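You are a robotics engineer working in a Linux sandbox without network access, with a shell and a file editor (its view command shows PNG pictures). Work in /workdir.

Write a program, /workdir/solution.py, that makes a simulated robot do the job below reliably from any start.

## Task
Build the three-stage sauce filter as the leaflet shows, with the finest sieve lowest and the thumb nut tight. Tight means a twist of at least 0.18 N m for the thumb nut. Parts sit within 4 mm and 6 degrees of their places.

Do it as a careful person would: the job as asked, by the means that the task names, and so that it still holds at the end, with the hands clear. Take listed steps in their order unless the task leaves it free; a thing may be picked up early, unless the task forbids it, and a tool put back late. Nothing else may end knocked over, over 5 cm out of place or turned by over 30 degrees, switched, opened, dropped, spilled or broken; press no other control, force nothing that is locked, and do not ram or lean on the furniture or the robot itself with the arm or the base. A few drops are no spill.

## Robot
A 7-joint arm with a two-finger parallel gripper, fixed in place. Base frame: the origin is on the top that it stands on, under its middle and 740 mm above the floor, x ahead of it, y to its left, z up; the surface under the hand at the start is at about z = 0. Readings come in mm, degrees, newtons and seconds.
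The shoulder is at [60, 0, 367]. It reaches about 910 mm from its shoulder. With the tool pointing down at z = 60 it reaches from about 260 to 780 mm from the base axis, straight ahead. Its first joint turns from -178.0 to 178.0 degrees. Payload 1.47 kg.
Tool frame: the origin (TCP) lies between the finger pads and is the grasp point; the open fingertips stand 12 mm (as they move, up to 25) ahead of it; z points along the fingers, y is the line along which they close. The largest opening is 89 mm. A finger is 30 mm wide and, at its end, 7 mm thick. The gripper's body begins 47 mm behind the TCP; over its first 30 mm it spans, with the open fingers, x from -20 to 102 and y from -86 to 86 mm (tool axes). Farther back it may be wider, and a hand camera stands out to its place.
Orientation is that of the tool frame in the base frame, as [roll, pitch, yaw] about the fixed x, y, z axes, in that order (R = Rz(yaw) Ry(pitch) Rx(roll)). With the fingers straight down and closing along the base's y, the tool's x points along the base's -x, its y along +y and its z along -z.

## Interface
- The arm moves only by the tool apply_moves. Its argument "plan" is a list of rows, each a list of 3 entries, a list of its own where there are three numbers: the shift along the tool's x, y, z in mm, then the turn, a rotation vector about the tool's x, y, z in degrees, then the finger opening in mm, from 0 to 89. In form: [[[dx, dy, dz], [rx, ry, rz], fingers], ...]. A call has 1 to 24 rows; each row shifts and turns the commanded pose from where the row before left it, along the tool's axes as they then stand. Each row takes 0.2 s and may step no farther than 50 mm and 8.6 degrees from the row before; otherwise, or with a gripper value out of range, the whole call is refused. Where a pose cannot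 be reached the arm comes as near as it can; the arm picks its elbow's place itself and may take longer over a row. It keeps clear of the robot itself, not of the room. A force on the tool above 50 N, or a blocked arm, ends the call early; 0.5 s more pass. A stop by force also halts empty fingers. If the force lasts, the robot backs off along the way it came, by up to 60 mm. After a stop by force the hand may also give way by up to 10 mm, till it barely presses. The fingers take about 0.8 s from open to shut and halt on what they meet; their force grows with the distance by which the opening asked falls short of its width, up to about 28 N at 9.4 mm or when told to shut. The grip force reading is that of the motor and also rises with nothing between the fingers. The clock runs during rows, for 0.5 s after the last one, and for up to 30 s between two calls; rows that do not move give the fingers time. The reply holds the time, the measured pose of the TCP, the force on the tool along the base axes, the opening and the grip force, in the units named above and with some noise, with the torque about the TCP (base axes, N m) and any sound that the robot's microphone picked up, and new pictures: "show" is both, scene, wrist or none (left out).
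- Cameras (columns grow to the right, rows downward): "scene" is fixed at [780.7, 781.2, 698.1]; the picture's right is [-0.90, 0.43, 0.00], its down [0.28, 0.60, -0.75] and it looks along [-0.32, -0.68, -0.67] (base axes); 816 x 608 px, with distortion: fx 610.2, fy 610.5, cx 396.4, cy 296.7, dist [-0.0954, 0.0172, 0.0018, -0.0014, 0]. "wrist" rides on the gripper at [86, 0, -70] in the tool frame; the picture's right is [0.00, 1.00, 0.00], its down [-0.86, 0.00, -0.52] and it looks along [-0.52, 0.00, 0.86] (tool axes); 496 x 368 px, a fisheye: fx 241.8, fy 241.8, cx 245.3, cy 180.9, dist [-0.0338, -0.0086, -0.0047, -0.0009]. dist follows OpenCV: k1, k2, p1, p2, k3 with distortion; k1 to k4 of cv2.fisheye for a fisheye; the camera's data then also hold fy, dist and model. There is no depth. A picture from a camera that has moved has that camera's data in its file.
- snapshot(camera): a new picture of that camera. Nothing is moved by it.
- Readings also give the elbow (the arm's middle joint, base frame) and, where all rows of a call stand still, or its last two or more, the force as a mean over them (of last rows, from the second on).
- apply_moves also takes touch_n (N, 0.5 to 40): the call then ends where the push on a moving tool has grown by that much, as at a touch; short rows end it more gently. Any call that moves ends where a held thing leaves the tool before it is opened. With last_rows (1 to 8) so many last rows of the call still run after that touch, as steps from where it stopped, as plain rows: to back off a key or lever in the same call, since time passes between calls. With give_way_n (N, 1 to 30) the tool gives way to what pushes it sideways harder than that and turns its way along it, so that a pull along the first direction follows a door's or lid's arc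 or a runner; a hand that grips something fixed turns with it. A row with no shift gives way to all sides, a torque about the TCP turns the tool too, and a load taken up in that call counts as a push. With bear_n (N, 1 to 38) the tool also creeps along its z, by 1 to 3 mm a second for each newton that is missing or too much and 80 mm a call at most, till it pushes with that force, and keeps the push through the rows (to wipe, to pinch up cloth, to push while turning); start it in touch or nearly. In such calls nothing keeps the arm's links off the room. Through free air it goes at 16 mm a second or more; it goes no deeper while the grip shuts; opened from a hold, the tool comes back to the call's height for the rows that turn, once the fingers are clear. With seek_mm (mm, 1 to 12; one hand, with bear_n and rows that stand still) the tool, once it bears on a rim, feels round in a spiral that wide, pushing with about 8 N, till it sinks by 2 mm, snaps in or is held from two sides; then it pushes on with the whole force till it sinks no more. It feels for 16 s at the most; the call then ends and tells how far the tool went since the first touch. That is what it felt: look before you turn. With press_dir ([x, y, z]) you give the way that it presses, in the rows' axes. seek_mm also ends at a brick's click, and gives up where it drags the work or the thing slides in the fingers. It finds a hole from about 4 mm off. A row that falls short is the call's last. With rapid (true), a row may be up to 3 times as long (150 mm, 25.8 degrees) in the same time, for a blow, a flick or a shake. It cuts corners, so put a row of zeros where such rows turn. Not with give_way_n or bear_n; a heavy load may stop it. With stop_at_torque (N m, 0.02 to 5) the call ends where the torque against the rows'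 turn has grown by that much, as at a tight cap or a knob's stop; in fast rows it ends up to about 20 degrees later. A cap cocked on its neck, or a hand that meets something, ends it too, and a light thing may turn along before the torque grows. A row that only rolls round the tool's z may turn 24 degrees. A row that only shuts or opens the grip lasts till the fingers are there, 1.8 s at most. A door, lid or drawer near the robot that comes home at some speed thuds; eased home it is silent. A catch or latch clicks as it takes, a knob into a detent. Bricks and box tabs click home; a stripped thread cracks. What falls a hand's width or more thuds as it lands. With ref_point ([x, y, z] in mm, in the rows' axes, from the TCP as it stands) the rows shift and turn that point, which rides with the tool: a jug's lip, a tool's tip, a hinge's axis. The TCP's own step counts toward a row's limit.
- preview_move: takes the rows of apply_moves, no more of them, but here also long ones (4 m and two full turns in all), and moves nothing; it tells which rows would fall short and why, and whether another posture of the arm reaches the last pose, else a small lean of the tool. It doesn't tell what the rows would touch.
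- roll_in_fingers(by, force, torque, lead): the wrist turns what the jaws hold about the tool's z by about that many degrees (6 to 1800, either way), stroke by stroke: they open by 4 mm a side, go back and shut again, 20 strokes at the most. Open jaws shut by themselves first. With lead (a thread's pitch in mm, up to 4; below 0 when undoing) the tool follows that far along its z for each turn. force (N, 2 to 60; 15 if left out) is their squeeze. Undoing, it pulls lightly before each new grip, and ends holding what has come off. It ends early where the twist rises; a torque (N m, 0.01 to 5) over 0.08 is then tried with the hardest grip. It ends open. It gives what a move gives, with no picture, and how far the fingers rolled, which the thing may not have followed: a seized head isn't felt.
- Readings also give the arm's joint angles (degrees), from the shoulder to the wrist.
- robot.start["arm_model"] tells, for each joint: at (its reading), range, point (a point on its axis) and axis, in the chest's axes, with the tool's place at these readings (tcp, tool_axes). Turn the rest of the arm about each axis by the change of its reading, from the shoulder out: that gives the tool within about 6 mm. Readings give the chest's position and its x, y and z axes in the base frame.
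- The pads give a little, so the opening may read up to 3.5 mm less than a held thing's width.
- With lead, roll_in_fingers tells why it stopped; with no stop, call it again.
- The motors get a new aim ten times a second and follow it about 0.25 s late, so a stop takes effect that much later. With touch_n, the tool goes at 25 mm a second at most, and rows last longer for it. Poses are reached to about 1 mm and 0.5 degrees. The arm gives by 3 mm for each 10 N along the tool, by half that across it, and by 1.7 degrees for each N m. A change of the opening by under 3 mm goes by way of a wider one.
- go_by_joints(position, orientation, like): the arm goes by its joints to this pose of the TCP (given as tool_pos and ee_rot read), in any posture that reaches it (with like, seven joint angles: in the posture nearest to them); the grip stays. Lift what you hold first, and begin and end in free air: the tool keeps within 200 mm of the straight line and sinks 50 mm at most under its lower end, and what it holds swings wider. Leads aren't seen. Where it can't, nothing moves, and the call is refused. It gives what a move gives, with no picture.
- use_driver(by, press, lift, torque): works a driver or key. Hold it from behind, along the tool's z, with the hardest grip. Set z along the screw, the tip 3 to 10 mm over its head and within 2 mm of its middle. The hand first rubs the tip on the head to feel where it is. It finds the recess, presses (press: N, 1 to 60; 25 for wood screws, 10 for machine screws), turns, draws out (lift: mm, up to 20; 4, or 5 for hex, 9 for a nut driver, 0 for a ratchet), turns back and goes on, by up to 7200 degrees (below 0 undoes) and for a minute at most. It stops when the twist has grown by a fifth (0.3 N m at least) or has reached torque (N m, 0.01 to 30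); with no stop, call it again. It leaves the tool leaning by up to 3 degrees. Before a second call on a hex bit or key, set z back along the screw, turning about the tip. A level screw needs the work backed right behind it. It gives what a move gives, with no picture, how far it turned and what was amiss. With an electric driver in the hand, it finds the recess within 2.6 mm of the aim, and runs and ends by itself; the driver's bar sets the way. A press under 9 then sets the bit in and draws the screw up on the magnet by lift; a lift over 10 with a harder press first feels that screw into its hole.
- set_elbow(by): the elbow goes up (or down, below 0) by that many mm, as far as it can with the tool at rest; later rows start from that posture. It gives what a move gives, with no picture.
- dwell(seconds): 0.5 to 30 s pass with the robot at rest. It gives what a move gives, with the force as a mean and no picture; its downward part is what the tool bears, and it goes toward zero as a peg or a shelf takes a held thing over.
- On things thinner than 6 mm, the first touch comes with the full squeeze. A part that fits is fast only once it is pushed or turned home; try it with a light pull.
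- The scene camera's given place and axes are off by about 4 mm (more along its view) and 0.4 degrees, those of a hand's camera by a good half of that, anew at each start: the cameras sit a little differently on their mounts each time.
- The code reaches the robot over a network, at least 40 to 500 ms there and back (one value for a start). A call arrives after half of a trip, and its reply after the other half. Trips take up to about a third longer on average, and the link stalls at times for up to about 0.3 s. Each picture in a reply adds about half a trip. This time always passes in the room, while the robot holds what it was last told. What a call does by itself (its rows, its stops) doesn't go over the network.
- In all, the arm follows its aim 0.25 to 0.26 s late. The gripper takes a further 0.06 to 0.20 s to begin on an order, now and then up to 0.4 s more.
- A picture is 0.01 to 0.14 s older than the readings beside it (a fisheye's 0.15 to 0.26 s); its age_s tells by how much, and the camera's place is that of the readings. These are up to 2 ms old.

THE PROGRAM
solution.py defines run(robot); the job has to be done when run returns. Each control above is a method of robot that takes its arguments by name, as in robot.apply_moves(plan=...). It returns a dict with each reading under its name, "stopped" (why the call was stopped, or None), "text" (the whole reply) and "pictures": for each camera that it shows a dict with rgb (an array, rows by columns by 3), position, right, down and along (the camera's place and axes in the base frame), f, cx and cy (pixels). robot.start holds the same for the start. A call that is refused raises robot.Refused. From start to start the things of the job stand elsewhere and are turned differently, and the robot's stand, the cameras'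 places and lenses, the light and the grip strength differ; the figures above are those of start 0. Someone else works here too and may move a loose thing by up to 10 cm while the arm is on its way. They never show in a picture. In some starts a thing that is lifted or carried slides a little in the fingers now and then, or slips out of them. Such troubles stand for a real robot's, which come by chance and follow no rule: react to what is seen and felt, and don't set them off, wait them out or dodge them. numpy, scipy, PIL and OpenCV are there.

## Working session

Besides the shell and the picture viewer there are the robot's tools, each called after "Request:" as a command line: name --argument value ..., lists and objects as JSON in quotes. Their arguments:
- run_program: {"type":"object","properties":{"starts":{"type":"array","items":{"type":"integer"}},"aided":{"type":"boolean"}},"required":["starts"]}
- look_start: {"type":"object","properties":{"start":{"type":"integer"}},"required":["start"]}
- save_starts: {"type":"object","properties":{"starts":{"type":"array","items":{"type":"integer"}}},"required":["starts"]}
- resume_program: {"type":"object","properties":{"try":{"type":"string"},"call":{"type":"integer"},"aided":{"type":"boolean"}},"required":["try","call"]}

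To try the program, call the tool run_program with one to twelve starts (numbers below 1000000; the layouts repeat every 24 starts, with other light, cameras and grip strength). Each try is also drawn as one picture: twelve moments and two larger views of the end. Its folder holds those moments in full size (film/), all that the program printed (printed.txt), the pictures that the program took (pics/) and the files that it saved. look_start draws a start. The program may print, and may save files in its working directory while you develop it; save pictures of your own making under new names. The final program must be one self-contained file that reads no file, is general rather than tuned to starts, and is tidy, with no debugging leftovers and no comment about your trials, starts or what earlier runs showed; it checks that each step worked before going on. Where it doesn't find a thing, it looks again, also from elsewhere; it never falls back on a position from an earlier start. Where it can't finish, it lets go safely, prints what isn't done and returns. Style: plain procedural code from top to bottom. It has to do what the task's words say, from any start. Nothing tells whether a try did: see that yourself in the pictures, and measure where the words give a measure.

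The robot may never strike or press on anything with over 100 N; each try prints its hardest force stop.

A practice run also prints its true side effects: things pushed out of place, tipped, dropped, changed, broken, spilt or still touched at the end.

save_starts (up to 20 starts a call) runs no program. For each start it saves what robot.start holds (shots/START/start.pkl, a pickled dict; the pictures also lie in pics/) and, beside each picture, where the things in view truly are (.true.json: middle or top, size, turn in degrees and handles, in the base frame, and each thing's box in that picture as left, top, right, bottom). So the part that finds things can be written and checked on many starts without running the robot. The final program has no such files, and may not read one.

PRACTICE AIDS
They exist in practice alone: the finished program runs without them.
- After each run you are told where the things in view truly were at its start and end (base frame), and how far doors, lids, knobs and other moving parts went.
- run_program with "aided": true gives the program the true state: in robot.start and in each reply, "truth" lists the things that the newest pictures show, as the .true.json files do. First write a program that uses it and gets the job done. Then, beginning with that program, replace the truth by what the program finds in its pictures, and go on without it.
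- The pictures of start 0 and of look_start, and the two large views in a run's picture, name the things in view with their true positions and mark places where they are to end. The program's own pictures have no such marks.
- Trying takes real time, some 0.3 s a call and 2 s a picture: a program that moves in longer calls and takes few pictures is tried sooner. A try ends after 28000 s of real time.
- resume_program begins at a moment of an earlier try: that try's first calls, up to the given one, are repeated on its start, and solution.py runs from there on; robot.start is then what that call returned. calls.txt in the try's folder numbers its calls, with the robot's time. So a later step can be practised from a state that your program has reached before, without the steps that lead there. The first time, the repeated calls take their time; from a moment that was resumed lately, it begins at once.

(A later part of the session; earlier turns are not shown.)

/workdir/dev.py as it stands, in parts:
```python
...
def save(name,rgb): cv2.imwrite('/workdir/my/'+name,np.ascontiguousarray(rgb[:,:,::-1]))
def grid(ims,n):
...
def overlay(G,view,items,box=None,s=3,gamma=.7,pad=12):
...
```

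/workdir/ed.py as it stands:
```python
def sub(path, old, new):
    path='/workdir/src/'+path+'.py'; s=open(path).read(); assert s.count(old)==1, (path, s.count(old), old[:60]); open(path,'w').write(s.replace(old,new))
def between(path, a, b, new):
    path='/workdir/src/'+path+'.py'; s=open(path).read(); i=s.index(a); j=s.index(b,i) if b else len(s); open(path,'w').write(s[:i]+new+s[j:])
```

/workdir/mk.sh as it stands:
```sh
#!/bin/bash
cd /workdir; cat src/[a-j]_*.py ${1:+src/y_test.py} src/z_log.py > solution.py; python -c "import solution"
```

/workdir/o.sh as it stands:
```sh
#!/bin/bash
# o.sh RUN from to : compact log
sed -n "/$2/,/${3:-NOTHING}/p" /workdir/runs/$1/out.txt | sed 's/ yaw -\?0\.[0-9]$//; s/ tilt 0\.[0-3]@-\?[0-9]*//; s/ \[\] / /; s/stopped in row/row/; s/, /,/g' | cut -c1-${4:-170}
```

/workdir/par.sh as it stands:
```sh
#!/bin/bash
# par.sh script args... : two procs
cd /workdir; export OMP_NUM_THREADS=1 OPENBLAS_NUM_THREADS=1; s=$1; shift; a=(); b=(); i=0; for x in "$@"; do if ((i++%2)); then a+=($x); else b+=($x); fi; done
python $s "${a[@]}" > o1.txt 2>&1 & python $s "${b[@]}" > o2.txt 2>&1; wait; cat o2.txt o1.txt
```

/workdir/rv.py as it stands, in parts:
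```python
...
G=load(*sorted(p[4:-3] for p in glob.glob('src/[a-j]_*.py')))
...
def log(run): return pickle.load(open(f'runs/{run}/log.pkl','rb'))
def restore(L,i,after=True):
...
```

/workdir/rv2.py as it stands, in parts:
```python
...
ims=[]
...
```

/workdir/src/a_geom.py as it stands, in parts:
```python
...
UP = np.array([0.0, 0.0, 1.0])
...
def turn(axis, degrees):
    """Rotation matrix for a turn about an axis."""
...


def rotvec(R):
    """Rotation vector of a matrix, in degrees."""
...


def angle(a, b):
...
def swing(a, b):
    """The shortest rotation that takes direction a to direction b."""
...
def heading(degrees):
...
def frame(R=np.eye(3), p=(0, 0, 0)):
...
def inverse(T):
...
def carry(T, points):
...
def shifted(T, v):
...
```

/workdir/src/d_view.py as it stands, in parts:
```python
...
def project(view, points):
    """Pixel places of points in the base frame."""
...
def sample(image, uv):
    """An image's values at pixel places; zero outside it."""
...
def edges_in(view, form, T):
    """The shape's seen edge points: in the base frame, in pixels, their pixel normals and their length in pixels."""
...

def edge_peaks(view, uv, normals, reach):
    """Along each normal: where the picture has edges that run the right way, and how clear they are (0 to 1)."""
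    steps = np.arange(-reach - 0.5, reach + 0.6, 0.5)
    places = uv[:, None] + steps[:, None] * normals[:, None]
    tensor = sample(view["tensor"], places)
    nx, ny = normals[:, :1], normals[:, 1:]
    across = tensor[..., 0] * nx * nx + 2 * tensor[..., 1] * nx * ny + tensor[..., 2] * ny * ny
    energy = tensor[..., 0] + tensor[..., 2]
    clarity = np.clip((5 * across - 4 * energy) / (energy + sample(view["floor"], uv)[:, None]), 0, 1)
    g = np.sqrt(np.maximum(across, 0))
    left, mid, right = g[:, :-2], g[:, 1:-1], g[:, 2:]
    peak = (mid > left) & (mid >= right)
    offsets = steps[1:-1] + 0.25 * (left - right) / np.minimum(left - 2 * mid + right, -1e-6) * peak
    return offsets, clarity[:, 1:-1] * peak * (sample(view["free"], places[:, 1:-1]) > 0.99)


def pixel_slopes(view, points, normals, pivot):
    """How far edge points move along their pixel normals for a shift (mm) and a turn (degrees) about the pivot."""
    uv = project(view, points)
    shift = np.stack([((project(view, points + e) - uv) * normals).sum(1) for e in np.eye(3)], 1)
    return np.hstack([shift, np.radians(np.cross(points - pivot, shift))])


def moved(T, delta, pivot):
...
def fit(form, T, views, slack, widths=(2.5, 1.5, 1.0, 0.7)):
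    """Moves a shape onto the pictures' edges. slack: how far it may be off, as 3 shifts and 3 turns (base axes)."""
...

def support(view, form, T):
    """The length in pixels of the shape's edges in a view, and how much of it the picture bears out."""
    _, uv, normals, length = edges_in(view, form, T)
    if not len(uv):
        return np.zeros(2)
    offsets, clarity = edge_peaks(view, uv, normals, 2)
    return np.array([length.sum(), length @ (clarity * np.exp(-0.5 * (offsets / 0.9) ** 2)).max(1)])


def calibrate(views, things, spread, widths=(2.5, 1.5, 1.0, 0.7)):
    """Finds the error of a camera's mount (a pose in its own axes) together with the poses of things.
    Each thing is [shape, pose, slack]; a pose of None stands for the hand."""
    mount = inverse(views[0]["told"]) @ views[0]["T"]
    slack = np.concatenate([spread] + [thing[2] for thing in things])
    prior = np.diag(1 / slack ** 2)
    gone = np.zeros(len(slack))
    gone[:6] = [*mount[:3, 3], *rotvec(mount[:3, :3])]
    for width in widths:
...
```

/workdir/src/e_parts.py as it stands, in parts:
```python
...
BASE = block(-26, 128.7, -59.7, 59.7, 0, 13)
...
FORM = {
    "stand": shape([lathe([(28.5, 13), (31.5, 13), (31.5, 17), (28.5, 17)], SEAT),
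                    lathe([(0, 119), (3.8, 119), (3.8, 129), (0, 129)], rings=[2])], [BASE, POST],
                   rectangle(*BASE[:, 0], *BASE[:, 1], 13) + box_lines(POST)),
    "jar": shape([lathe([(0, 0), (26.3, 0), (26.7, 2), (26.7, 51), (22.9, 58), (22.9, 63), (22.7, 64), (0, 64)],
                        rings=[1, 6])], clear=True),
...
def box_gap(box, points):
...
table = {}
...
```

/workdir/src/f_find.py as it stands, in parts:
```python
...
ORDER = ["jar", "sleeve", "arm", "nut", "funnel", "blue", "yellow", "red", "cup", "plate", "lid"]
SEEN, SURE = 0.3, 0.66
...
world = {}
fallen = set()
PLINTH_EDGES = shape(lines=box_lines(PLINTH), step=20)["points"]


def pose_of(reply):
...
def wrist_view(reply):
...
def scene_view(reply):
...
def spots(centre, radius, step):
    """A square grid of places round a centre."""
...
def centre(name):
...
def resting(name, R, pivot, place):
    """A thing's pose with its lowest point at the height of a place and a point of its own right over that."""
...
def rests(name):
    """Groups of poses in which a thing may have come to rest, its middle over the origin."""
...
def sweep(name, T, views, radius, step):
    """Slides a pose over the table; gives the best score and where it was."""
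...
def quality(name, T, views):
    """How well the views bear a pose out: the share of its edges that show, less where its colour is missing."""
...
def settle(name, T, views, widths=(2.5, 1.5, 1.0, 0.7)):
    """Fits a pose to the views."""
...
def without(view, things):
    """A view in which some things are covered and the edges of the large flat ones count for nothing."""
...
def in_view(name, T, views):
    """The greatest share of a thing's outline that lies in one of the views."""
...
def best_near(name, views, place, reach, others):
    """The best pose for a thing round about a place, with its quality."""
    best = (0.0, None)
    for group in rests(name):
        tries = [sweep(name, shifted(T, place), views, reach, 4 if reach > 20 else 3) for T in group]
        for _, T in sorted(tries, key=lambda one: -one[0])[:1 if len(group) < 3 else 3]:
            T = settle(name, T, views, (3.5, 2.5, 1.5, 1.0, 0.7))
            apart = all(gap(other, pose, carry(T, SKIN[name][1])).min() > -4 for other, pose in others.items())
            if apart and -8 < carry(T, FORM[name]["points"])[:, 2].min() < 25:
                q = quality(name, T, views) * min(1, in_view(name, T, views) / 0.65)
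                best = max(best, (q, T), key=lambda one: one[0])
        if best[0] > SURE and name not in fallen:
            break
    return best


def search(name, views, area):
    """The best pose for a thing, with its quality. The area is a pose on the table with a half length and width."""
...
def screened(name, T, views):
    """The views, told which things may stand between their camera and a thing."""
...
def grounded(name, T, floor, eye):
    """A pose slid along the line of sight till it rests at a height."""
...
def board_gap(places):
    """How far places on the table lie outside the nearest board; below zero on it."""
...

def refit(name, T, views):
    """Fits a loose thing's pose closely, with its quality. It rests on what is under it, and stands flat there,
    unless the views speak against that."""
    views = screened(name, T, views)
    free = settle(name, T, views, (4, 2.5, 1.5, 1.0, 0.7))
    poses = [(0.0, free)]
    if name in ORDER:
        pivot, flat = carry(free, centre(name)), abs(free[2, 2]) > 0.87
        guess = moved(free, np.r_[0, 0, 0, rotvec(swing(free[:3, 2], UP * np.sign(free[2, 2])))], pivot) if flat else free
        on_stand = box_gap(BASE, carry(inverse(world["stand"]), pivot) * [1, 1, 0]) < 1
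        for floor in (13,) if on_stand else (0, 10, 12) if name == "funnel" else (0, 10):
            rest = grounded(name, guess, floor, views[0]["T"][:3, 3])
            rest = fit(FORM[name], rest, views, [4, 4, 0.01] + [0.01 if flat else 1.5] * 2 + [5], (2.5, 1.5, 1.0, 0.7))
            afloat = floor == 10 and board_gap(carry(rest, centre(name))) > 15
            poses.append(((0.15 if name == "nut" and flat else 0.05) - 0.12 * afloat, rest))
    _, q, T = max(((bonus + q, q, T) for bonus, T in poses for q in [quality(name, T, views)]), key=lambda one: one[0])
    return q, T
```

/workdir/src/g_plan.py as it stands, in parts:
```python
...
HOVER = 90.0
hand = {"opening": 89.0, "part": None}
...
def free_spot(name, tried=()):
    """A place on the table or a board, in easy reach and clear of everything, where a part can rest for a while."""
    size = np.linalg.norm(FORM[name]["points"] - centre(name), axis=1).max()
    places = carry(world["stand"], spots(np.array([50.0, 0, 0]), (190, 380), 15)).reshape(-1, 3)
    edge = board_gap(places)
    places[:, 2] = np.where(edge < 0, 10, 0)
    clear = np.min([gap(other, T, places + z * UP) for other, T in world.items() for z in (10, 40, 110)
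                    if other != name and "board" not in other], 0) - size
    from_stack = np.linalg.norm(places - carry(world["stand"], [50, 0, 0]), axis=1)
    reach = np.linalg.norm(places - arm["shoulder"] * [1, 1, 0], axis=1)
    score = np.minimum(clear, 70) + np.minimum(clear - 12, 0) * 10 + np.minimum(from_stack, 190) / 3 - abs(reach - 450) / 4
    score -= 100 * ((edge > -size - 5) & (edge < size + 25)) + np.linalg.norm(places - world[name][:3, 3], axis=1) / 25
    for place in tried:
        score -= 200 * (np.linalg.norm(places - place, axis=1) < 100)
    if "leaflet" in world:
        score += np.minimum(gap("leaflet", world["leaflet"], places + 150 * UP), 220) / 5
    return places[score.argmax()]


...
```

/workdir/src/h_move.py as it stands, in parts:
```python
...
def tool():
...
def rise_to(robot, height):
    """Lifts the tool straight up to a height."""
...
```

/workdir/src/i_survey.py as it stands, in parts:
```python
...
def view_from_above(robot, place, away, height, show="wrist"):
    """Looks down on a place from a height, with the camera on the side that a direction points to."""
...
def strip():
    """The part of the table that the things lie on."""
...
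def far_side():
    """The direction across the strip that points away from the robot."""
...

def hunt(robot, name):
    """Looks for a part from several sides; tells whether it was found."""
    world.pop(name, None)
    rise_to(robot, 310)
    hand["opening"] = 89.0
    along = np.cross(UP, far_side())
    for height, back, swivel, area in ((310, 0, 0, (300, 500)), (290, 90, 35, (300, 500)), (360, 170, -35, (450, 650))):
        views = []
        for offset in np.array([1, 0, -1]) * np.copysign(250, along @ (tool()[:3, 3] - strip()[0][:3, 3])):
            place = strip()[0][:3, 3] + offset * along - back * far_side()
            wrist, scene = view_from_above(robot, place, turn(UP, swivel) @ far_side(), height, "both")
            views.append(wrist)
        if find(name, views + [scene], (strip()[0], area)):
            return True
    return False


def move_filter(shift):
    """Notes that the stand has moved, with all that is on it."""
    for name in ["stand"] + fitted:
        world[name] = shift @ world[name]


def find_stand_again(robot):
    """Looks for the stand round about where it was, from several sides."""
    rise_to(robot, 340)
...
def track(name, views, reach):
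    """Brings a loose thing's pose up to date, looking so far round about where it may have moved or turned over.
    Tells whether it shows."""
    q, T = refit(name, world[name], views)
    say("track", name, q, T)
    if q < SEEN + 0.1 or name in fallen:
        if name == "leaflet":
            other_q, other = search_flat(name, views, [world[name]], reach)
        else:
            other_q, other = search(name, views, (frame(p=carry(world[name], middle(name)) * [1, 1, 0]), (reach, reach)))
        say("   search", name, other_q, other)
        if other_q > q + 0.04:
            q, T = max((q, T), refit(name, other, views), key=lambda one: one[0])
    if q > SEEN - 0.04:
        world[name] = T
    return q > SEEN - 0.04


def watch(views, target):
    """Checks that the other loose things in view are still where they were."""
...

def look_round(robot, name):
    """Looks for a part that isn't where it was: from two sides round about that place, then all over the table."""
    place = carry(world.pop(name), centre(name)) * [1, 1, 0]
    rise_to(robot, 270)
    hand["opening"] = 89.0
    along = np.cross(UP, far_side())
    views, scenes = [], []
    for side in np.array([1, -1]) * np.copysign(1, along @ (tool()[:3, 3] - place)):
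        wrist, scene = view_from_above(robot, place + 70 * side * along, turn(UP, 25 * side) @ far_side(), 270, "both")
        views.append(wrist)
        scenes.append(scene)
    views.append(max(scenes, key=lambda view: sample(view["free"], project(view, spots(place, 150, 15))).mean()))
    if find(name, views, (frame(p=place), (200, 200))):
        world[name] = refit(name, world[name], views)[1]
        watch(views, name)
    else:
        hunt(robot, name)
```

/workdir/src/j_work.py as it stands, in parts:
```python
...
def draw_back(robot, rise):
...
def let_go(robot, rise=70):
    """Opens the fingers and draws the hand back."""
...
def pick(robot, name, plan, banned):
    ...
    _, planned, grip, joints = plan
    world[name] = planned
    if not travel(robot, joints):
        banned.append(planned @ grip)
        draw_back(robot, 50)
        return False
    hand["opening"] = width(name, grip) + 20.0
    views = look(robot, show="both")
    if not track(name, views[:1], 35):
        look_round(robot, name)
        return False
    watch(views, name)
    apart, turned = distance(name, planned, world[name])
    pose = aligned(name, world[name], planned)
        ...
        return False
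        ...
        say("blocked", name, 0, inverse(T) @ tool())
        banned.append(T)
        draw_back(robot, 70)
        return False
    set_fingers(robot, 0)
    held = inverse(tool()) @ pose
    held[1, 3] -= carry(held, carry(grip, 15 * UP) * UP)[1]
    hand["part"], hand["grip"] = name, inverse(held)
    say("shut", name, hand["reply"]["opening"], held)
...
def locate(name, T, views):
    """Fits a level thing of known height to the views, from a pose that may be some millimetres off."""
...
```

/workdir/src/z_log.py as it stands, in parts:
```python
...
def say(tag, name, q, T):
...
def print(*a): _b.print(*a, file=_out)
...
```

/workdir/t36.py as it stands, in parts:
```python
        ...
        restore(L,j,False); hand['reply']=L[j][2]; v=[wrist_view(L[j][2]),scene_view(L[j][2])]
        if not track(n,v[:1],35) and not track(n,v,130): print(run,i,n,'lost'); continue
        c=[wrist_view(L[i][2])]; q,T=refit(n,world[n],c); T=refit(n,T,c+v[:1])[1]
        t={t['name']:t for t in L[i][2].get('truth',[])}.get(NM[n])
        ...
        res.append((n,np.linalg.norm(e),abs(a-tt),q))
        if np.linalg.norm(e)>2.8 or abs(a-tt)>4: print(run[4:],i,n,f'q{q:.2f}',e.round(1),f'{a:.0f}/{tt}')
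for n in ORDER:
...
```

```bash
cd /workdir && cat > t37.py <<'E'
from t14 import *
import re,glob
G['say']=note
for run in sys.argv[1:]:
    txt=open(f'runs/{run}/out.txt').read(); L=log(run); out=[]
    for m in list(re.finditer(r'#(\d+) t\d+ close nut',txt))[:3]:
        i=int(m[1]); j=max(k for k in range(i) if 'scene' in L[k][2].get('pictures',{}))
        t={t['name']:t for t in L[i][2].get('truth',[])}.get('thumb nut')
        if not t: continue
        restore(L,j,False); hand['reply']=L[j][2]; v=[wrist_view(L[j][2])]; fallen.add('nut'); c=np.array(t['centre'])
        sv=[without(v[0],{k:T for k,T in world.items() if k!='nut'})]; qs=[]
        for group in rests('nut'):
            tries=[sweep('nut',shifted(T,c*[1,1,0]),sv,12,3) for T in group]
            ps=[settle('nut',T,sv,(3.5,2.5,1.5,1,.7)) for _,T in sorted(tries,key=lambda o:-o[0])[:1 if len(group)<3 else 3]]
            T=max(ps,key=lambda T:quality('nut',T,sv)); q2,T2=refit('nut',T,v); qs.append(f"{quality('nut',T,sv):.2f}/{q2:.2f}@{angle(T2[:3,2],UP):.0f}")
        world['nut']=resting('nut',np.eye(3),centre('nut'),c*[1,1,0]+(10 if c[2]>20 else 0)*UP); track('nut',v,35); a=angle(world['nut'][:3,2],UP)
        print(run[4:],j,t['tilt'],*qs,f'-> {a:.0f}','' if abs(a-t['tilt'])<8 else 'WRONG')
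E
./par.sh t37.py $(cd runs; ls -d 013* 014* 015*) | awk '$3!=0 || /WRONG/ || NR%3==0'
```

```text
start29 95 0 0.58/0.55@0 0.40/0.42@56 0.35/0.28@180 -> 0 
start32 13 94 0.32/0.32@0 0.33/0.33@67 0.22/0.19@180 -> 0 WRONG
start32 77 94 0.18/0.17@0 0.48/0.40@96 0.18/0.17@180 -> 96 
start32 91 0 0.65/0.63@0 0.45/0.47@55 0.39/0.33@180 -> 0 
start46 61 63 0.23/0.18@0 0.23/0.23@68 0.16/0.15@180 -> 65 
start48 57 0 0.47/0.55@0 0.36/0.43@55 0.30/0.30@180 -> 0 
start58 27 63 0.39/0.29@0 0.43/0.49@64 0.21/0.25@180 -> 65 
start58 37 180 0.45/0.45@0 0.51/0.49@58 0.86/0.73@180 -> 180 
start58 44 180 0.41/0.41@0 0.49/0.47@55 0.83/0.70@180 -> 180 
start63 55 0 0.46/0.45@0 0.32/0.33@57 0.34/0.27@180 -> 0 
start72 58 0 0.49/0.55@0 0.36/0.43@55 0.30/0.29@180 -> 0 
start81 125 0 0.44/0.52@0 0.35/0.43@56 0.27/0.29@180 -> 0 
start28 98 0 0.60/0.58@0 0.41/0.36@57 0.37/0.33@180 -> 0 
start47 60 0 0.53/0.53@0 0.41/0.47@53 0.34/0.28@180 -> 0 
start54 59 63 0.32/0.34@0 0.47/0.46@66 0.24/0.22@180 -> 66 
start54 64 63 0.21/0.16@0 0.24/0.22@66 0.20/0.18@180 -> 0 WRONG
start62 68 0 0.50/0.57@0 0.41/0.43@56 0.30/0.31@180 -> 0 
start69 69 63 0.23/0.22@0 0.48/0.46@66 0.20/0.18@180 -> 66 
start69 82 0 0.61/0.58@0 0.44/0.43@46 0.37/0.29@180 -> 0 
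start80 61 94 0.23/0.33@0 0.29/0.27@68 0.21/0.16@180 -> 91 
start80 75 94 0.33/0.36@0 0.51/0.51@92 0.26/0.19@180 -> 92 
start80 90 94 0.35/0.37@0 0.51/0.51@92 0.27/0.19@180 -> 92 
start82 71 63 0.15/0.20@0 0.30/0.28@93 0.11/0.14@180 -> 59 
start82 86 94 0.28/0.22@0 0.45/0.42@99 0.23/0.14@180 -> 99 
start85 75 0 0.45/0.53@0 0.37/0.41@55 0.28/0.30@180 -> 0 
```

```bash
cd /workdir && cat > t38.py <<'E'
# false-positive level of the search for a fallen part: the real one stays known under another name
from t14 import *
for run in sys.argv[1:]:
    L=log(run); idx=[i for i,e in enumerate(L) if i and 'scene' in e[2].get('pictures',{})][:3]; out=[]
    for n in ('jar','cup','funnel','plate','lid','nut'):
        restore(L,idx[-1]); views=[wrist_view(L[i][2]) for i in idx[:2]]+[scene_view(L[idx[0]][2])]; fallen.add(n)
        if n not in world: continue
        FORM['twin']=FORM[n]; world['twin']=world.pop(n)
        q,T=search(n,views,(frame(p=(pose_of(L[idx[0]][2])[:3,3]+pose_of(L[idx[1]][2])[:3,3])/2*[1,1,0]),(200,200))); out.append(f'{n} {q:.2f}'+(f'@{angle(T[:3,2],UP):.0f}' if q else ''))
    print(run[4:],*out,flush=True)
E
./par.sh t38.py $(cd runs; ls -d 015* )
```

```text
start72 jar 0.26@92 cup 0.22@100 funnel 0.26@47 plate 0.19@125 lid 0.18@2 nut 0.16@89
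start74 jar 0.21@18 cup 0.26@98 funnel 0.27@98 plate 0.18@122 lid 0.18@134 nut 0.14@92
start77 jar 0.26@86 cup 0.24@101 funnel 0.20@10 plate 0.26@122 lid 0.25@172 nut 0.19@90
start81 jar 0.24@91 cup 0.24@104 funnel 0.22@109 plate 0.22@137 lid 0.28@174 nut 0.17@91
start84 jar 0.29@90 cup 0.42@90 funnel 0.21@92 plate 0.23@123 lid 0.21@171 nut 0.09@62
start86 jar 0.35@91 cup 0.24@89 funnel 0.19@31 plate 0.19@126 lid 0.23@139 nut 0.14@93
start73 jar 0.20@16 cup 0.24@92 funnel 0.23@170 plate 0.23@112 lid 0.32@175 nut 0.18@91
start75 jar 0.22@17 cup 0.24@93 funnel 0.27@100 plate 0.25@131 lid 0.26@148 nut 0.14@62
start80 jar 0.26@92 cup 0.27@104 funnel 0.24@70 plate 0.23@122 lid 0.20@136 nut 0.17@92
start82 jar 0.21@88 cup 0.27@94 funnel 0.25@4 plate 0.21@126 lid 0.20@172 nut 0.23@92
start85 jar 0.22@91 cup 0.26@93 funnel 0.43@172 plate 0.19@119 lid 0.23@169 nut 0.19@88
start95 jar 0.22@88 cup 0.28@97 funnel 0.42@174 plate 0.19@115 lid 0.18@145 nut 0.17@92
```

```bash
cd /workdir && cat > t39.py <<'E'
from t14 import *
ims=[]
for a in sys.argv[1:]:
    run,n=a.split(':'); L=log('015_start'+run); idx=[i for i,e in enumerate(L) if i and 'scene' in e[2].get('pictures',{})][:3]
    restore(L,idx[-1]); views=[wrist_view(L[i][2]) for i in idx[:2]]+[scene_view(L[idx[0]][2])]; fallen.add(n)
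    FORM['twin']=FORM[n]; world['twin']=world.pop(n)
    q,T=search(n,views,(frame(p=(pose_of(L[idx[0]][2])[:3,3]+pose_of(L[idx[1]][2])[:3,3])/2*[1,1,0]),(200,200)))
    mv=[without(v,world) for v in views]; print(a,round(q,2),[support(v,FORM[n],T).round() for v in mv]); col=[]
    for v in mv:
        c=project(v,carry(T,centre(n))); box=tuple(np.maximum(np.r_[c-50,c+50],0).astype(int))
        try: col.append(overlay(G,v,[(FORM[n],T)],box=box,s=190,gamma=.6))
        except Exception: col.append(np.zeros((190,190,3),np.uint8))
    ims.append(grid(col,1))
save('rv.png',grid(ims,8))
E
python t39.py 84:cup 85:funnel 95:funnel 86:jar 84:jar 72:jar 73:lid 80:cup
```

```text
84:cup 0.42 [array([186.,  77.]), array([193., 123.]), array([97., 18.])]
85:funnel 0.43 [array([47.,  5.]), array([39.,  1.]), array([45.,  8.])]
95:funnel 0.42 [array([44.,  5.]), array([37.,  1.]), array([39., 10.])]
86:jar 0.35 [array([97., 52.]), array([107.,  66.]), array([43.,  2.])]
84:jar 0.29 [array([96., 40.]), array([102.,  55.]), array([45.,  5.])]
72:jar 0.26 [array([129.,  40.]), array([190.,  82.]), array([200.,  22.])]
73:lid 0.32 [array([115.,  38.]), array([154.,  55.]), array([107.,  38.])]
80:cup 0.27 [array([86., 13.]), array([168.,  60.]), array([169.,  51.])]
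```

View /workdir/my/rv.png

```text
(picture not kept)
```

```bash
cd /workdir && cp -r src src_bak3 && cat > /tmp/e.py <<'E'
from ed import *
between('d_view','def edge_peaks(','def pixel_slopes(','''def edge_peaks(view, uv, normals, reach):
    """Along each normal: where the picture has edges that run the right way, and how clear and sharp they are (0 to 1)."""
    steps = np.arange(-reach - 2.5, reach + 2.6, 0.5)
    places = uv[:, None] + steps[:, None] * normals[:, None]
    tensor = sample(view["tensor"], places)
    nx, ny = normals[:, :1], normals[:, 1:]
    across = tensor[..., 0] * nx * nx + 2 * tensor[..., 1] * nx * ny + tensor[..., 2] * ny * ny
    energy = tensor[..., 0] + tensor[..., 2]
    clarity = np.clip((5 * across - 4 * energy) / (energy + sample(view["floor"], uv)[:, None]), 0, 1)
    g = np.sqrt(np.maximum(across, 0))
    left, mid, right = g[:, 4:-6], g[:, 5:-5], g[:, 6:-4]
    peak = (mid > left) & (mid >= right)
    sharp = np.clip(2.2 - 3.3 * np.minimum(g[:, :-10], g[:, 10:]) / (mid + 1e-6), 0, 1)
    offsets = steps[5:-5] + 0.25 * (left - right) / np.minimum(left - 2 * mid + right, -1e-6) * peak
    return offsets, clarity[:, 5:-5] * peak * sharp * (sample(view["free"], places[:, 5:-5]) > 0.99)


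''')
E
python /tmp/e.py; ./mk.sh; ./par.sh t38.py $(cd runs; ls -d 015* ); ./par.sh t36.py $(cd runs; ls -d 015_start7* 015_start8[1245] 015_start95)
```

```text
start72 jar 0.23@91 cup 0.17@96 funnel 0.25@48 plate 0.19@125 lid 0.28@177 nut 0.11@91
start74 jar 0.21@17 cup 0.13@98 funnel 0.14@111 plate 0.18@127 lid 0.16@136 nut 0.12@94
start77 jar 0.26@86 cup 0.17@86 funnel 0.20@11 plate 0.24@122 lid 0.23@139 nut 0.19@93
start81 jar 0.19@96 cup 0.15@107 funnel 0.19@14 plate 0.22@136 lid 0.18@133 nut 0.15@91
start84 jar 0.28@92 cup 0.26@90 funnel 0.18@92 plate 0.20@123 lid 0.18@173 nut 0.07@60
start86 jar 0.32@91 cup 0.42@89 funnel 0.17@92 plate 0.14@126 lid 0.22@139 nut 0.12@93
start73 jar 0.19@16 cup 0.15@26 funnel 0.19@94 plate 0.18@112 lid 0.18@142 nut 0.13@63
start75 jar 0.22@17 cup 0.18@105 funnel 0.21@49 plate 0.22@128 lid 0.26@148 nut 0.10@63
start80 jar 0.20@87 cup 0.25@105 funnel 0.23@69 plate 0.19@122 lid 0.17@132 nut 0.13@92
start82 jar 0.17@93 cup 0.21@94 funnel 0.24@3 plate 0.19@117 lid 0.19@9 nut 0.15@92
start85 jar 0.19@85 cup 0.26@96 funnel 0.18@79 plate 0.17@118 lid 0.18@3 nut 0.13@94
start95 jar 0.19@88 cup 0.27@97 funnel 0.40@175 plate 0.14@114 lid 0.18@173 nut 0.16@93
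start72 157 plate q0.01 [45.6 60.5  0.8] 0/0
start82 72 nut q0.19 [-7.6 16.8 -0.6] 55/63
start85 17 sleeve q0.57 [ 4.8 -3.3 -7. ] 118/107
jar 5 [0.76 0.67 0.52] | sleeve 7 [1.97 2.06 0.67] | arm 5 [1.06 0.07 0.66] | nut 7 [3.28 1.34 0.43] | funnel 5 [0.59 0.   0.49] | blue 5 [1.19 0.24 0.52] | yellow 5 [1.27 0.05 0.53] | red 5 [1.3  0.21 0.5 ] | cup 5 [0.82 0.25 0.59] | plate 6 [13.73  0.    0.44] | lid 5 [1.69 0.19 0.69] | 
start73 12 jar q0.53 [-1.1 -0.3 -2.8] 1/0
start84 16 jar q0.06 [-20.8 -36.9   1. ] 0/1
jar 8 [6.42 0.44 0.41] | sleeve 6 [0.61 0.01 0.66] | arm 6 [0.94 0.09 0.67] | nut 5 [0.85 0.   0.51] | funnel 6 [0.83 0.19 0.53] | blue 5 [1.43 0.   0.57] | yellow 5 [1.2  0.   0.54] | red 5 [1.27 0.4  0.47] | cup 5 [0.78 0.09 0.57] | plate 8 [1.33 0.11 0.54] | lid 5 [1.53 0.   0.67] | 
```

```bash
cd /workdir && cat > /tmp/e.py <<'E'
from ed import *
between('d_view','def support(','def calibrate(','''def support(view, form, T):
    """The length in pixels of the shape's edges in a view, and how much of it the picture bears out.
    That counts for less if it all runs one way, as the edge of something else may."""
    _, uv, normals, length = edges_in(view, form, T)
    if not len(uv):
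        return np.zeros(2)
    offsets, clarity = edge_peaks(view, uv, normals, 2)
    borne = length * (clarity * np.exp(-0.5 * (offsets / 0.9) ** 2)).max(1)
    ways = (normals @ np.array([heading(a)[:2] for a in range(0, 180, 15)]).T) ** 4
    share = borne.sum() / length.sum() + 1e-6
    weakest = ((borne @ ways + 5 * share) / (length @ ways + 5)).min() / share
    return np.array([length.sum(), borne.sum() * min(1, 0.35 + 1.2 * weakest)])


''')
E
python /tmp/e.py; ./mk.sh; ./par.sh t38.py $(cd runs; ls -d 015* ); ./par.sh t36.py $(cd runs; ls -d 015_start7* 015_start8[1245] 015_start95); python - <<'E'
import sys; sys.argv=['x']
from t29 import *
L=log('015_start86'); G['say']=note
for calls in ((26,),(26,42),(42,56),(44,56),(56,58)):
    restore(L,44); fallen.add('jar'); world.pop('jar'); views=[wrist_view(L[i][2]) for i in calls]+[scene_view(L[calls[0]][2])]
    t0=time.time(); q,T=search('jar',views,(frame(p=[440,280,0]),(200,200))); print(calls,round(q,2),carry(T,centre('jar')),round(refit('jar',T,views)[0],2),[support(v,FORM['jar'],T).round() for v in views])
E
```

```text
start72 jar 0.23@91 cup 0.16@96 funnel 0.22@48 plate 0.17@125 lid 0.28@177 nut 0.08@91
start74 jar 0.20@17 cup 0.13@98 funnel 0.13@98 plate 0.17@121 lid 0.11@136 nut 0.10@94
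start77 jar 0.24@94 cup 0.16@12 funnel 0.20@11 plate 0.17@132 lid 0.21@171 nut 0.11@93
start81 jar 0.13@96 cup 0.11@107 funnel 0.18@14 plate 0.13@114 lid 0.15@12 nut 0.13@91
start84 jar 0.20@92 cup 0.14@92 funnel 0.15@69 plate 0.18@122 lid 0.17@175 nut 0.05@62
start86 jar 0.20@15 cup 0.21@89 funnel 0.13@92 plate 0.10@130 lid 0.22@139 nut 0.10@93
start73 jar 0.18@16 cup 0.12@2 funnel 0.17@94 plate 0.18@112 lid 0.16@137 nut 0.12@63
start75 jar 0.22@17 cup 0.15@92 funnel 0.20@49 plate 0.17@131 lid 0.26@148 nut 0.08@63
start80 jar 0.19@87 cup 0.22@105 funnel 0.19@69 plate 0.17@126 lid 0.14@132 nut 0.11@92
start82 jar 0.17@86 cup 0.21@94 funnel 0.24@3 plate 0.13@125 lid 0.18@10 nut 0.13@92
start85 jar 0.19@85 cup 0.26@96 funnel 0.17@80 plate 0.14@125 lid 0.15@3 nut 0.10@94
start95 jar 0.19@88 cup 0.27@97 funnel 0.40@175 plate 0.11@123 lid 0.16@173 nut 0.15@93
start72 157 plate q0.00 [45.6 60.5  0.8] 0/0
start85 17 sleeve q0.57 [ 4.8 -3.3 -7. ] 118/107
jar 5 [0.76 0.67 0.52] | sleeve 7 [1.97 2.06 0.67] | arm 5 [1.06 0.07 0.66] | nut 7 [0.78 0.5  0.45] | funnel 5 [0.59 0.   0.49] | blue 5 [1.19 0.24 0.52] | yellow 5 [1.27 0.05 0.53] | red 5 [1.3  0.21 0.5 ] | cup 5 [0.82 0.25 0.59] | plate 6 [13.73  0.    0.44] | lid 5 [1.69 0.19 0.69] | 
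start73 12 jar q0.53 [-1.1 -0.3 -2.8] 1/0
start84 16 jar q0.06 [-20.8 -36.9   1. ] 0/1
jar 8 [6.42 0.44 0.41] | sleeve 6 [0.61 0.01 0.66] | arm 6 [0.94 0.09 0.67] | nut 5 [0.85 0.   0.51] | funnel 6 [0.83 0.19 0.53] | blue 5 [1.43 0.   0.57] | yellow 5 [1.2  0.   0.54] | red 5 [1.27 0.4  0.47] | cup 5 [0.78 0.09 0.57] | plate 8 [1.33 0.11 0.54] | lid 5 [1.53 0.   0.67] | 
(26,) 0.26 [515.   234.43  32.23] 0.32 [array([212.,  61.]), array([196.,  83.])]
(26, 42) 0.25 [514.98 234.01  31.67] 0.26 [array([212.,  59.]), array([211.,  46.]), array([197.,  83.])]
(42, 56) 0.23 [514.96 233.91  32.23] 0.29 [array([212.,  45.]), array([205.,  40.]), array([197.,  85.])]
(44, 56) 0.25 [513.48 227.89  26.68] 0.36 [array([356., 111.]), array([202.,  50.]), array([194.,  84.])]
(56, 58) 0.3 [513.51 226.66  27.66] 0.34 [array([202.,  60.]), array([515., 195.]), array([195.,  86.])]
```

```bash
cd /workdir && cat > /tmp/e.py <<'E'
from ed import *
between('i_survey','def hunt(','def move_filter(','''def hunt(robot, name):
    """Looks for a part from several sides, first round about where it last was and then all over the table.
    The longer the search, the fainter a find may be. Tells whether there was one."""
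    along, place = np.cross(UP, far_side()), strip()[0][:3, 3]
    rounds = [(place - back * far_side(), (250, 0, -250), height, swivel, (strip()[0], size)) for back, height, swivel, size
              in ((0, 310, 0, (300, 500)), (90, 290, 35, (300, 500)), (170, 360, -35, (450, 650)))]
    if name in world:
        place = carry(world.pop(name), centre(name)) * [1, 1, 0]
        rounds.insert(0, (place, (80, -80), 270, 0, (frame(p=place), (200, 200))))
    rise_to(robot, 270)
    hand["opening"], best = 89.0, (0.0, None, None)
    for k, (place, offsets, height, swivel, area) in enumerate(rounds):
        away, side = turn(UP, swivel) @ far_side(), np.copysign(1, along @ (tool()[:3, 3] - place))
        views, scenes = zip(*[view_from_above(robot, place + side * offset * along, away, height, "both") for offset in offsets])
        views += (max(scenes, key=lambda view: sample(view["free"], project(view, spots(place, 200, 15))).mean()),)
        best = max(best, (*search(name, views, area), views), key=lambda one: one[0])
        say("hunt", name, best[0], best[1])
        if best[0] > SEEN - 0.035 * k:
            world[name] = refit(name, *best[1:])[1]
            watch(views, name)
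            return True
    return False


''')
between('i_survey','\n\ndef look_round(',None,'')
s=open('src/j_work.py').read().replace('look_round(','hunt('); open('src/j_work.py','w').write(s)
sub('f_find','fallen = set()\n','fallen = set()\nmisses = []\n')
sub('f_find','''                q = quality(name, T, views) * min(1, in_view(name, T, views) / 0.65)
''','''                doubts = sum(np.linalg.norm(carry(T, centre(name)) - miss) < 25 for miss in misses)
                q = quality(name, T, views) * min(1, in_view(name, T, views) / 0.65) * 0.75 ** doubts
''')
sub('j_work','''    if not track(name, views[:1], 35):
        hunt(robot, name)
        return False
''','''    if not track(name, views[:1], 35) and not track(name, views, 35):
        misses.append(carry(planned, centre(name)))
        hunt(robot, name)
        return False
''')
sub('j_work','''        banned.append(T)
        let_go(robot, HOVER)
        return False
''','''        banned.append(T)
        misses.append(carry(pose, centre(name)))
        let_go(robot, HOVER)
        hunt(robot, name)
        return False
    misses.clear()
''')
sub('i_survey','if q < SEEN + 0.1 or name in fallen:','if q < SEEN + 0.1 or name in fallen or name == "nut":')
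E
python /tmp/e.py; ./mk.sh; sed -n '/^def pick/,/^def take/p' src/j_work.py; python - <<'E'
s=open('t36.py').read()
s=s.replace("        c=[wrist_view","        q0=refit(n,world[n],v[:1])[0]\n        c=[wrist_view").replace("if np.linalg.norm(e)>2.8 or abs(a-tt)>4: print(run[4:],i,n,f'q{q:.2f}'","if np.linalg.norm(e)>3.2 or abs(a-tt)>4 or min(q,q0)<.33: print(run[4:],i,n,f'hover {q0:.2f} close {q:.2f}'").replace("track(n,v,130)","track(n,v,35)")
open('t36.py','w').write(s)
E
./par.sh t36.py $(cd runs; ls -d 013* 014* 015* | grep -v -e 58 -e 86)
```

```text
def pick(robot, name, plan, banned):
    """Takes a part as planned, if it is where the plan has it, and lifts it. Grips that fail are banned."""
    _, planned, grip, joints = plan
    world[name] = planned
    if not travel(robot, joints):
        banned.append(planned @ grip)
        draw_back(robot, 50)
        return False
    hand["opening"] = width(name, grip) + 20.0
    views = look(robot, show="both")
    if not track(name, views[:1], 35) and not track(name, views, 35):
        misses.append(carry(planned, centre(name)))
        hunt(robot, name)
        return False
    watch(views, name)
    apart, turned = distance(name, planned, world[name])
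    pose = aligned(name, world[name], planned)
    T, opening = pose @ grip, approach(name, pose, grip)[1]
    if apart > 25 or turned > 8 or opening is None:
        return False
    close = look(robot, shifted(T, 40 * way_in(T)))
    q, pose = refit(name, world[name], close)
    say("close", name, q, pose)
    if q < SEEN - 0.1 or distance(name, pose, world[name])[0] > 8:
        draw_back(robot, 50)
        return False
    pose = world[name] = aligned(name, refit(name, pose, close + views[:1])[1], planned)
    T, hand["opening"] = pose @ grip, float(opening)
    above = shifted(T, 35 * way_in(T))
    follow(robot, line(hand["aim"], above, 5) + line(above, T, 4), touch_n=4)
    if np.linalg.norm((T - tool())[:3, 3]) > 3:
        say("blocked", name, 0, inverse(T) @ tool())
        banned.append(T)
        draw_back(robot, 70)
        return False
    set_fingers(robot, 0)
    held = inverse(tool()) @ pose
    held[1, 3] -= carry(held, carry(grip, 15 * UP) * UP)[1]
    hand["part"], hand["grip"] = name, inverse(held)
    say("shut", name, hand["reply"]["opening"], held)
    if abs(hand["reply"]["opening"] - width(name, grip) + 0.5) > 3:
        banned.append(T)
        misses.append(carry(pose, centre(name)))
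        let_go(robot, HOVER)
        hunt(robot, name)
        return False
    misses.clear()
    off, clear = shifted(T, 10 * UP), shifted(T, max(HOVER, JOINT[name][3] + 10) * UP)
    follow(robot, line(hand["aim"], off, 5) + line(off, clear, 20))
    return True


def take(robot, name, to_fit):
start29 183 red hover 0.29 close 0.38 [-0.1  0.8  0.9] 0/0
start29 214 plate hover 0.28 close 0.35 [0.5 1.1 0.8] 0/0
start51 60 nut hover 0.50 close 0.00 [31.6 76.7  0.5] 0/0
start85 17 sleeve hover 0.59 close 0.57 [ 4.8 -3.3 -7. ] 118/107
jar 17 [0.98 0.36 0.48] | sleeve 17 [1.17 0.86 0.65] | arm 17 [1.04 0.13 0.64] | nut 31 [3.78 1.19 0.46] | funnel 14 [0.69 0.11 0.5 ] | blue 15 [1.28 0.31 0.52] | yellow 14 [1.3  0.22 0.5 ] | red 14 [1.34 0.12 0.48] | cup 15 [0.84 0.12 0.58] | plate 13 [1.34 0.04 0.56] | lid 14 [1.68 0.08 0.68] | 
start28 80 arm hover 0.61 close 0.04 [64.4 49.7 -6.3] 6/0
start61 36 sleeve hover 0.66 close 0.70 [-0.8  1.3  4.4] 83/73
start72 157 plate hover 0.50 close 0.00 [45.6 60.5  0.8] 0/0
start84 16 jar hover 0.44 close 0.06 [-20.8 -36.9   1. ] 0/1
jar 16 [3.64 0.52 0.44] | sleeve 21 [1.04 0.76 0.65] | arm 15 [6.23 0.44 0.63] | nut 17 [0.78 0.3  0.49] | funnel 17 [0.81 0.07 0.54] | blue 14 [1.19 0.13 0.55] | yellow 14 [1.17 0.04 0.52] | red 14 [1.31 0.42 0.48] | cup 14 [0.73 0.13 0.61] | plate 19 [5.2  0.05 0.52] | lid 14 [1.59 0.08 0.68] | 
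```

```bash
cd /workdir && cat > /tmp/e.py <<'E'
from ed import *
between('f_find','def refit(',None,'''def floor_under(places):
    """The height of what lies under some places: the stand's base, a board or the table."""
    on_base = box_gap(BASE, carry(inverse(world["stand"]), places) * [1, 1, 0] + 6 * UP) < -2
    return np.where(on_base, 13, np.where(board_gap(places) < -2, 10, 0))


def refit(name, T, views):
    """Fits a loose thing's pose closely, with its quality. It rests on what is under it, and stands flat there,
    unless the views speak against that."""
    views = screened(name, T, views)
    free = settle(name, T, views, (4, 2.5, 1.5, 1.0, 0.7))
    poses = [(0.0, free)]
    if name in ORDER:
        level = np.r_[0, 0, 0, rotvec(swing(free[:3, 2], UP * np.sign(free[2, 2])))]
        flat = abs(free[2, 2]) > 0.87
        guess = moved(free, level, carry(free, centre(name))) if flat else free
        for floor in (0, 10, 12 if name == "funnel" else 13):
            rest = grounded(name, guess, floor, views[0]["T"][:3, 3])
            rest = fit(FORM[name], rest, views, [4, 4, 0.01] + [0.01 if flat else 1.5] * 2 + [5], (2.5, 1.5, 1.0, 0.7))
            points = carry(rest, FORM[name]["points"])
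            astray = abs((points[:, 2] - floor_under(points)).min()) > 2.5
            poses.append(((0.15 if name == "nut" and flat else 0.05) - 0.12 * astray, rest))
    _, q, T = max(((bonus + q, q, T) for bonus, T in poses for q in [quality(name, T, views)]), key=lambda one: one[0])
    return q, T
''')
sub('j_work','''> 8:
        draw_back(robot, 50)
        return False
    pose = world''','''> 8:
        world[name] = pose if q > SEEN else world[name]
        banned.append(T)
        draw_back(robot, 50)
        return False
    pose = world''')
sub('g_plan','''    edge = board_gap(places)
    places[:, 2] = np.where(edge < 0, 10, 0)
''','''    edge, places[:, 2] = board_gap(places), floor_under(places)
''')
E
python /tmp/e.py; ./mk.sh; ./par.sh t36.py $(cd runs; ls -d 013* 014* 015* | grep -v -e 58 -e 86)
```

```text
start29 183 red hover 0.29 close 0.38 [-0.1  0.8  0.9] 0/0
start29 214 plate hover 0.28 close 0.35 [0.5 1.1 0.8] 0/0
start51 60 nut hover 0.50 close 0.00 [31.6 76.7  0.5] 0/0
start85 17 sleeve hover 0.59 close 0.57 [ 4.8 -3.3 -7. ] 118/107
jar 17 [0.98 0.36 0.48] | sleeve 17 [1.17 0.86 0.65] | arm 17 [1.04 0.13 0.64] | nut 31 [3.77 1.22 0.46] | funnel 14 [0.69 0.11 0.5 ] | blue 15 [1.28 0.31 0.52] | yellow 14 [1.3  0.22 0.5 ] | red 14 [1.34 0.12 0.48] | cup 15 [0.84 0.12 0.58] | plate 13 [1.34 0.04 0.56] | lid 14 [1.68 0.08 0.68] | 
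start28 80 arm hover 0.61 close 0.04 [64.6 49.5 -6.8] 6/0
start61 36 sleeve hover 0.66 close 0.70 [-0.8  1.3  4.4] 83/73
start72 157 plate hover 0.50 close 0.00 [45.6 60.5  0.8] 0/0
start84 16 jar hover 0.44 close 0.06 [-20.8 -36.9   1. ] 0/1
jar 16 [3.64 0.52 0.44] | sleeve 21 [1.04 0.76 0.65] | arm 15 [6.23 0.46 0.63] | nut 17 [0.78 0.3  0.49] | funnel 17 [0.81 0.07 0.54] | blue 14 [1.19 0.13 0.55] | yellow 14 [1.17 0.04 0.52] | red 14 [1.31 0.42 0.48] | cup 14 [0.73 0.13 0.61] | plate 19 [5.2  0.05 0.52] | lid 14 [1.59 0.08 0.68] | 
```

```bash
cd /workdir && ./par.sh t14.py 015_start72 015_start74 015_start82 015_start85 015_start80 015_start86 013_start29 014_start54; ./par.sh t32.py 015_start72 015_start74 015_start82 015_start85 013_start29 014_start54
```

```text
015_start72 45s stand 0.55 ['0.78', '0.71', '0.72', '0.17']   PLAN 15s
015_start82 45s stand 0.50 ['0.76', '0.58', '0.56', '0.61']   PLAN 14s, CLEAR sleeve 16, CLEAR nut 27
015_start80 43s stand 0.53 ['0.81', '0.72', '0.65', '0.14']   PLAN 15s, CLEAR nut 26
013_start29 46s stand 0.47 ['0.73', '0.77', '0.68', '0.52'] cup q0.42 5mm tilt 0/0  PLAN 10s
015_start74 40s stand 0.49 ['0.83', '0.62', '0.59', '0.11'] arm q0.57 3mm tilt 0/8 | funnel q0.39 4mm tilt 7/0 | cup q0.44 4mm tilt 0/3  PLAN 14s
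015_start85 45s stand 0.49 ['0.83', '0.62', '0.64', '0.15'] sleeve q0.35 4mm tilt 75/73 | plate q0.48 4mm tilt 0/0 | funnel q0.43 4mm tilt 0/0  PLAN 12s, CLEAR sleeve 28
015_start86 44s stand 0.54 ['0.77', '0.61', '0.61', '0.16'] jar q0.30 2mm tilt 15/16  PLAN 13s
014_start54 49s stand 0.48 ['0.83', '0.57', '0.65', '0.14'] nut q0.37 4mm tilt 0/63  PLAN 13s
start82 79 nut q0.39 [ 0.4 -0.2 -0.2] 90/87
jar 6 [1.12 0.4  0.45] | sleeve 7 [0.81 0.24 0.58] | arm 6 [0.62 0.12 0.63] | nut 23 [0.71 0.52 0.53] | funnel 8 [0.83 0.6  0.45] | blue 6 [1.09 0.47 0.5 ] | yellow 6 [0.88 0.35 0.51] | red 6 [0.87 0.38 0.48] | cup 6 [1.21 0.4  0.53] | plate 6 [1.13 0.17 0.32] | lid 6 [1.88 0.19 0.3 ] | 
start54 71 nut q0.40 [-0.7 -0.3  2.5] 0/3
jar 6 [1.37 0.34 0.46] | sleeve 7 [0.63 0.62 0.51] | arm 6 [0.72 0.22 0.55] | nut 7 [0.93 0.73 0.4 ] | funnel 6 [1.08 0.21 0.36] | blue 6 [1.56 0.53 0.52] | yellow 6 [1.   0.39 0.48] | red 6 [0.91 0.36 0.49] | cup 6 [0.83 0.38 0.56] | plate 6 [1.02 0.14 0.37] | lid 6 [1.34 0.13 0.2 ] | 
```

```bash
cd /workdir && cat > t40.py <<'E'
# new quality of mate / level / grip against the logged one
from t14 import *
import re,collections
G['say']=note; R=collections.defaultdict(list)
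for run in sys.argv[1:]:
    L=log(run); txt=open(f'runs/{run}/out.txt').read(); seen=set()
    for m in re.finditer(r'#(\d+) t\d+ (mate|level) (\w+) ([\d.]+)',txt):
        i,tag,n,q0=int(m[1]),m[2],m[3],float(m[4])
        if 'wrist' not in L[i][2].get('pictures',{}) or (i,tag) in seen: continue
        seen.add((i,tag)); restore(L,i); v=[wrist_view(L[i][2])]
        if tag=='mate' and hand['part'] and 'wrist' in L[i-1][2].get('pictures',{}): v.append(wrist_view(L[i-1][2]))
        R[tag,n].append((q0,locate(n,world[n],v)[0]))
for k,a in sorted(R.items()):
    a=np.array(a); print(*k,len(a),'old',np.percentile(a[:,0],[0,10,50]).round(2),'new',np.percentile(a[:,1],[0,10,50]).round(2))
E
python t40.py $(cd runs; ls -d 013* 014* 015* | grep -v -e 58 -e 86) & ./o.sh 015_start85 "aside sleeve" "plan jar" | head -30; python rv2.py 015_start85 16:sleeve 17:sleeve 014_start61 35:sleeve 36:sleeve; wait
```

```text
#9 t19 aside sleeve 19.01 [377.4,-106.1,11.5] tilt 75.3@-44 yaw -43.5
#11 t54 track sleeve 0.56 [377.4,-102.9,11.8] tilt 65.2@-43 yaw -43.4
#11 t54 aside sleeve 15.47 [377.4,-102.9,11.8] tilt 65.2@-43 yaw -43.3
#11 t54 route  4.40 
#14 t65 track sleeve 0.59 [378.6,-104.2,12.6] tilt 73.1@-42 yaw -43.9
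#14 t65 aside sleeve 18.91 [436.8,-156.8,36.4] tilt 106.9@138 yaw 137.9
#16 t80 track sleeve 0.59 [431.8,-153.5,45.8] tilt 114.5@137 yaw 137.5
#17 t85 close sleeve 0.55 [432.5,-153.6,41.4] tilt 110.5@137 yaw 137.3
#19 t90 shut sleeve 27.00 [-40.3,0.1,13.5] tilt 80.2@-0
#22 t96 grip sleeve 0.62 [-6.6,-0.4,-4.3] tilt 3.9@7
#24  ! row 15: touch [0.1,0.6,0.6]
#24 t101 put sleeve 0.00 [396.1,-329.3,13.5] tilt 90.0@90 yaw -168.1
#27 t105 track sleeve 0.60 [395.3,-329.1,13.2] tilt 89.3@90 yaw -107.4
#27 t105    search sleeve 0.60 [395.3,-329.0,13.4] tilt 89.1@90
#27 t105 plan jar 3.29 [197.8,54.2,10.0]
level arm 33 old [0.24 0.31 0.48] new [0.22 0.31 0.49]
level blue 28 old [0.43 0.46 0.5 ] new [0.31 0.4  0.46]
level cup 29 old [0.19 0.51 0.63] new [0.14 0.47 0.61]
level funnel 28 old [0.47 0.5  0.57] new [0.43 0.47 0.54]
level jar 29 old [0.36 0.38 0.44] new [0.35 0.38 0.42]
level lid 26 old [0.51 0.56 0.62] new [0.5  0.56 0.61]
level nut 28 old [0.37 0.39 0.43] new [0.36 0.38 0.42]
level plate 26 old [0.16 0.22 0.36] new [0.16 0.19 0.33]
level red 28 old [0.45 0.45 0.5 ] new [0.39 0.42 0.45]
level sleeve 29 old [0.26 0.33 0.42] new [0.26 0.33 0.41]
level yellow 28 old [0.48 0.5  0.55] new [0.43 0.45 0.5 ]
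mate arm 178 old [0.16 0.24 0.5 ] new [0.15 0.24 0.49]
mate blue 56 old [0.15 0.3  0.37] new [0.08 0.28 0.35]
mate cup 132 old [0.37 0.44 0.51] new [0.36 0.43 0.5 ]
mate funnel 56 old [0.28 0.32 0.42] new [0.27 0.3  0.4 ]
mate red 56 old [0.02 0.26 0.38] new [0.   0.21 0.36]
mate stand 271 old [0.23 0.36 0.46] new [0.24 0.33 0.43]
mate yellow 56 old [0.33 0.42 0.46] new [0.31 0.39 0.44]
```

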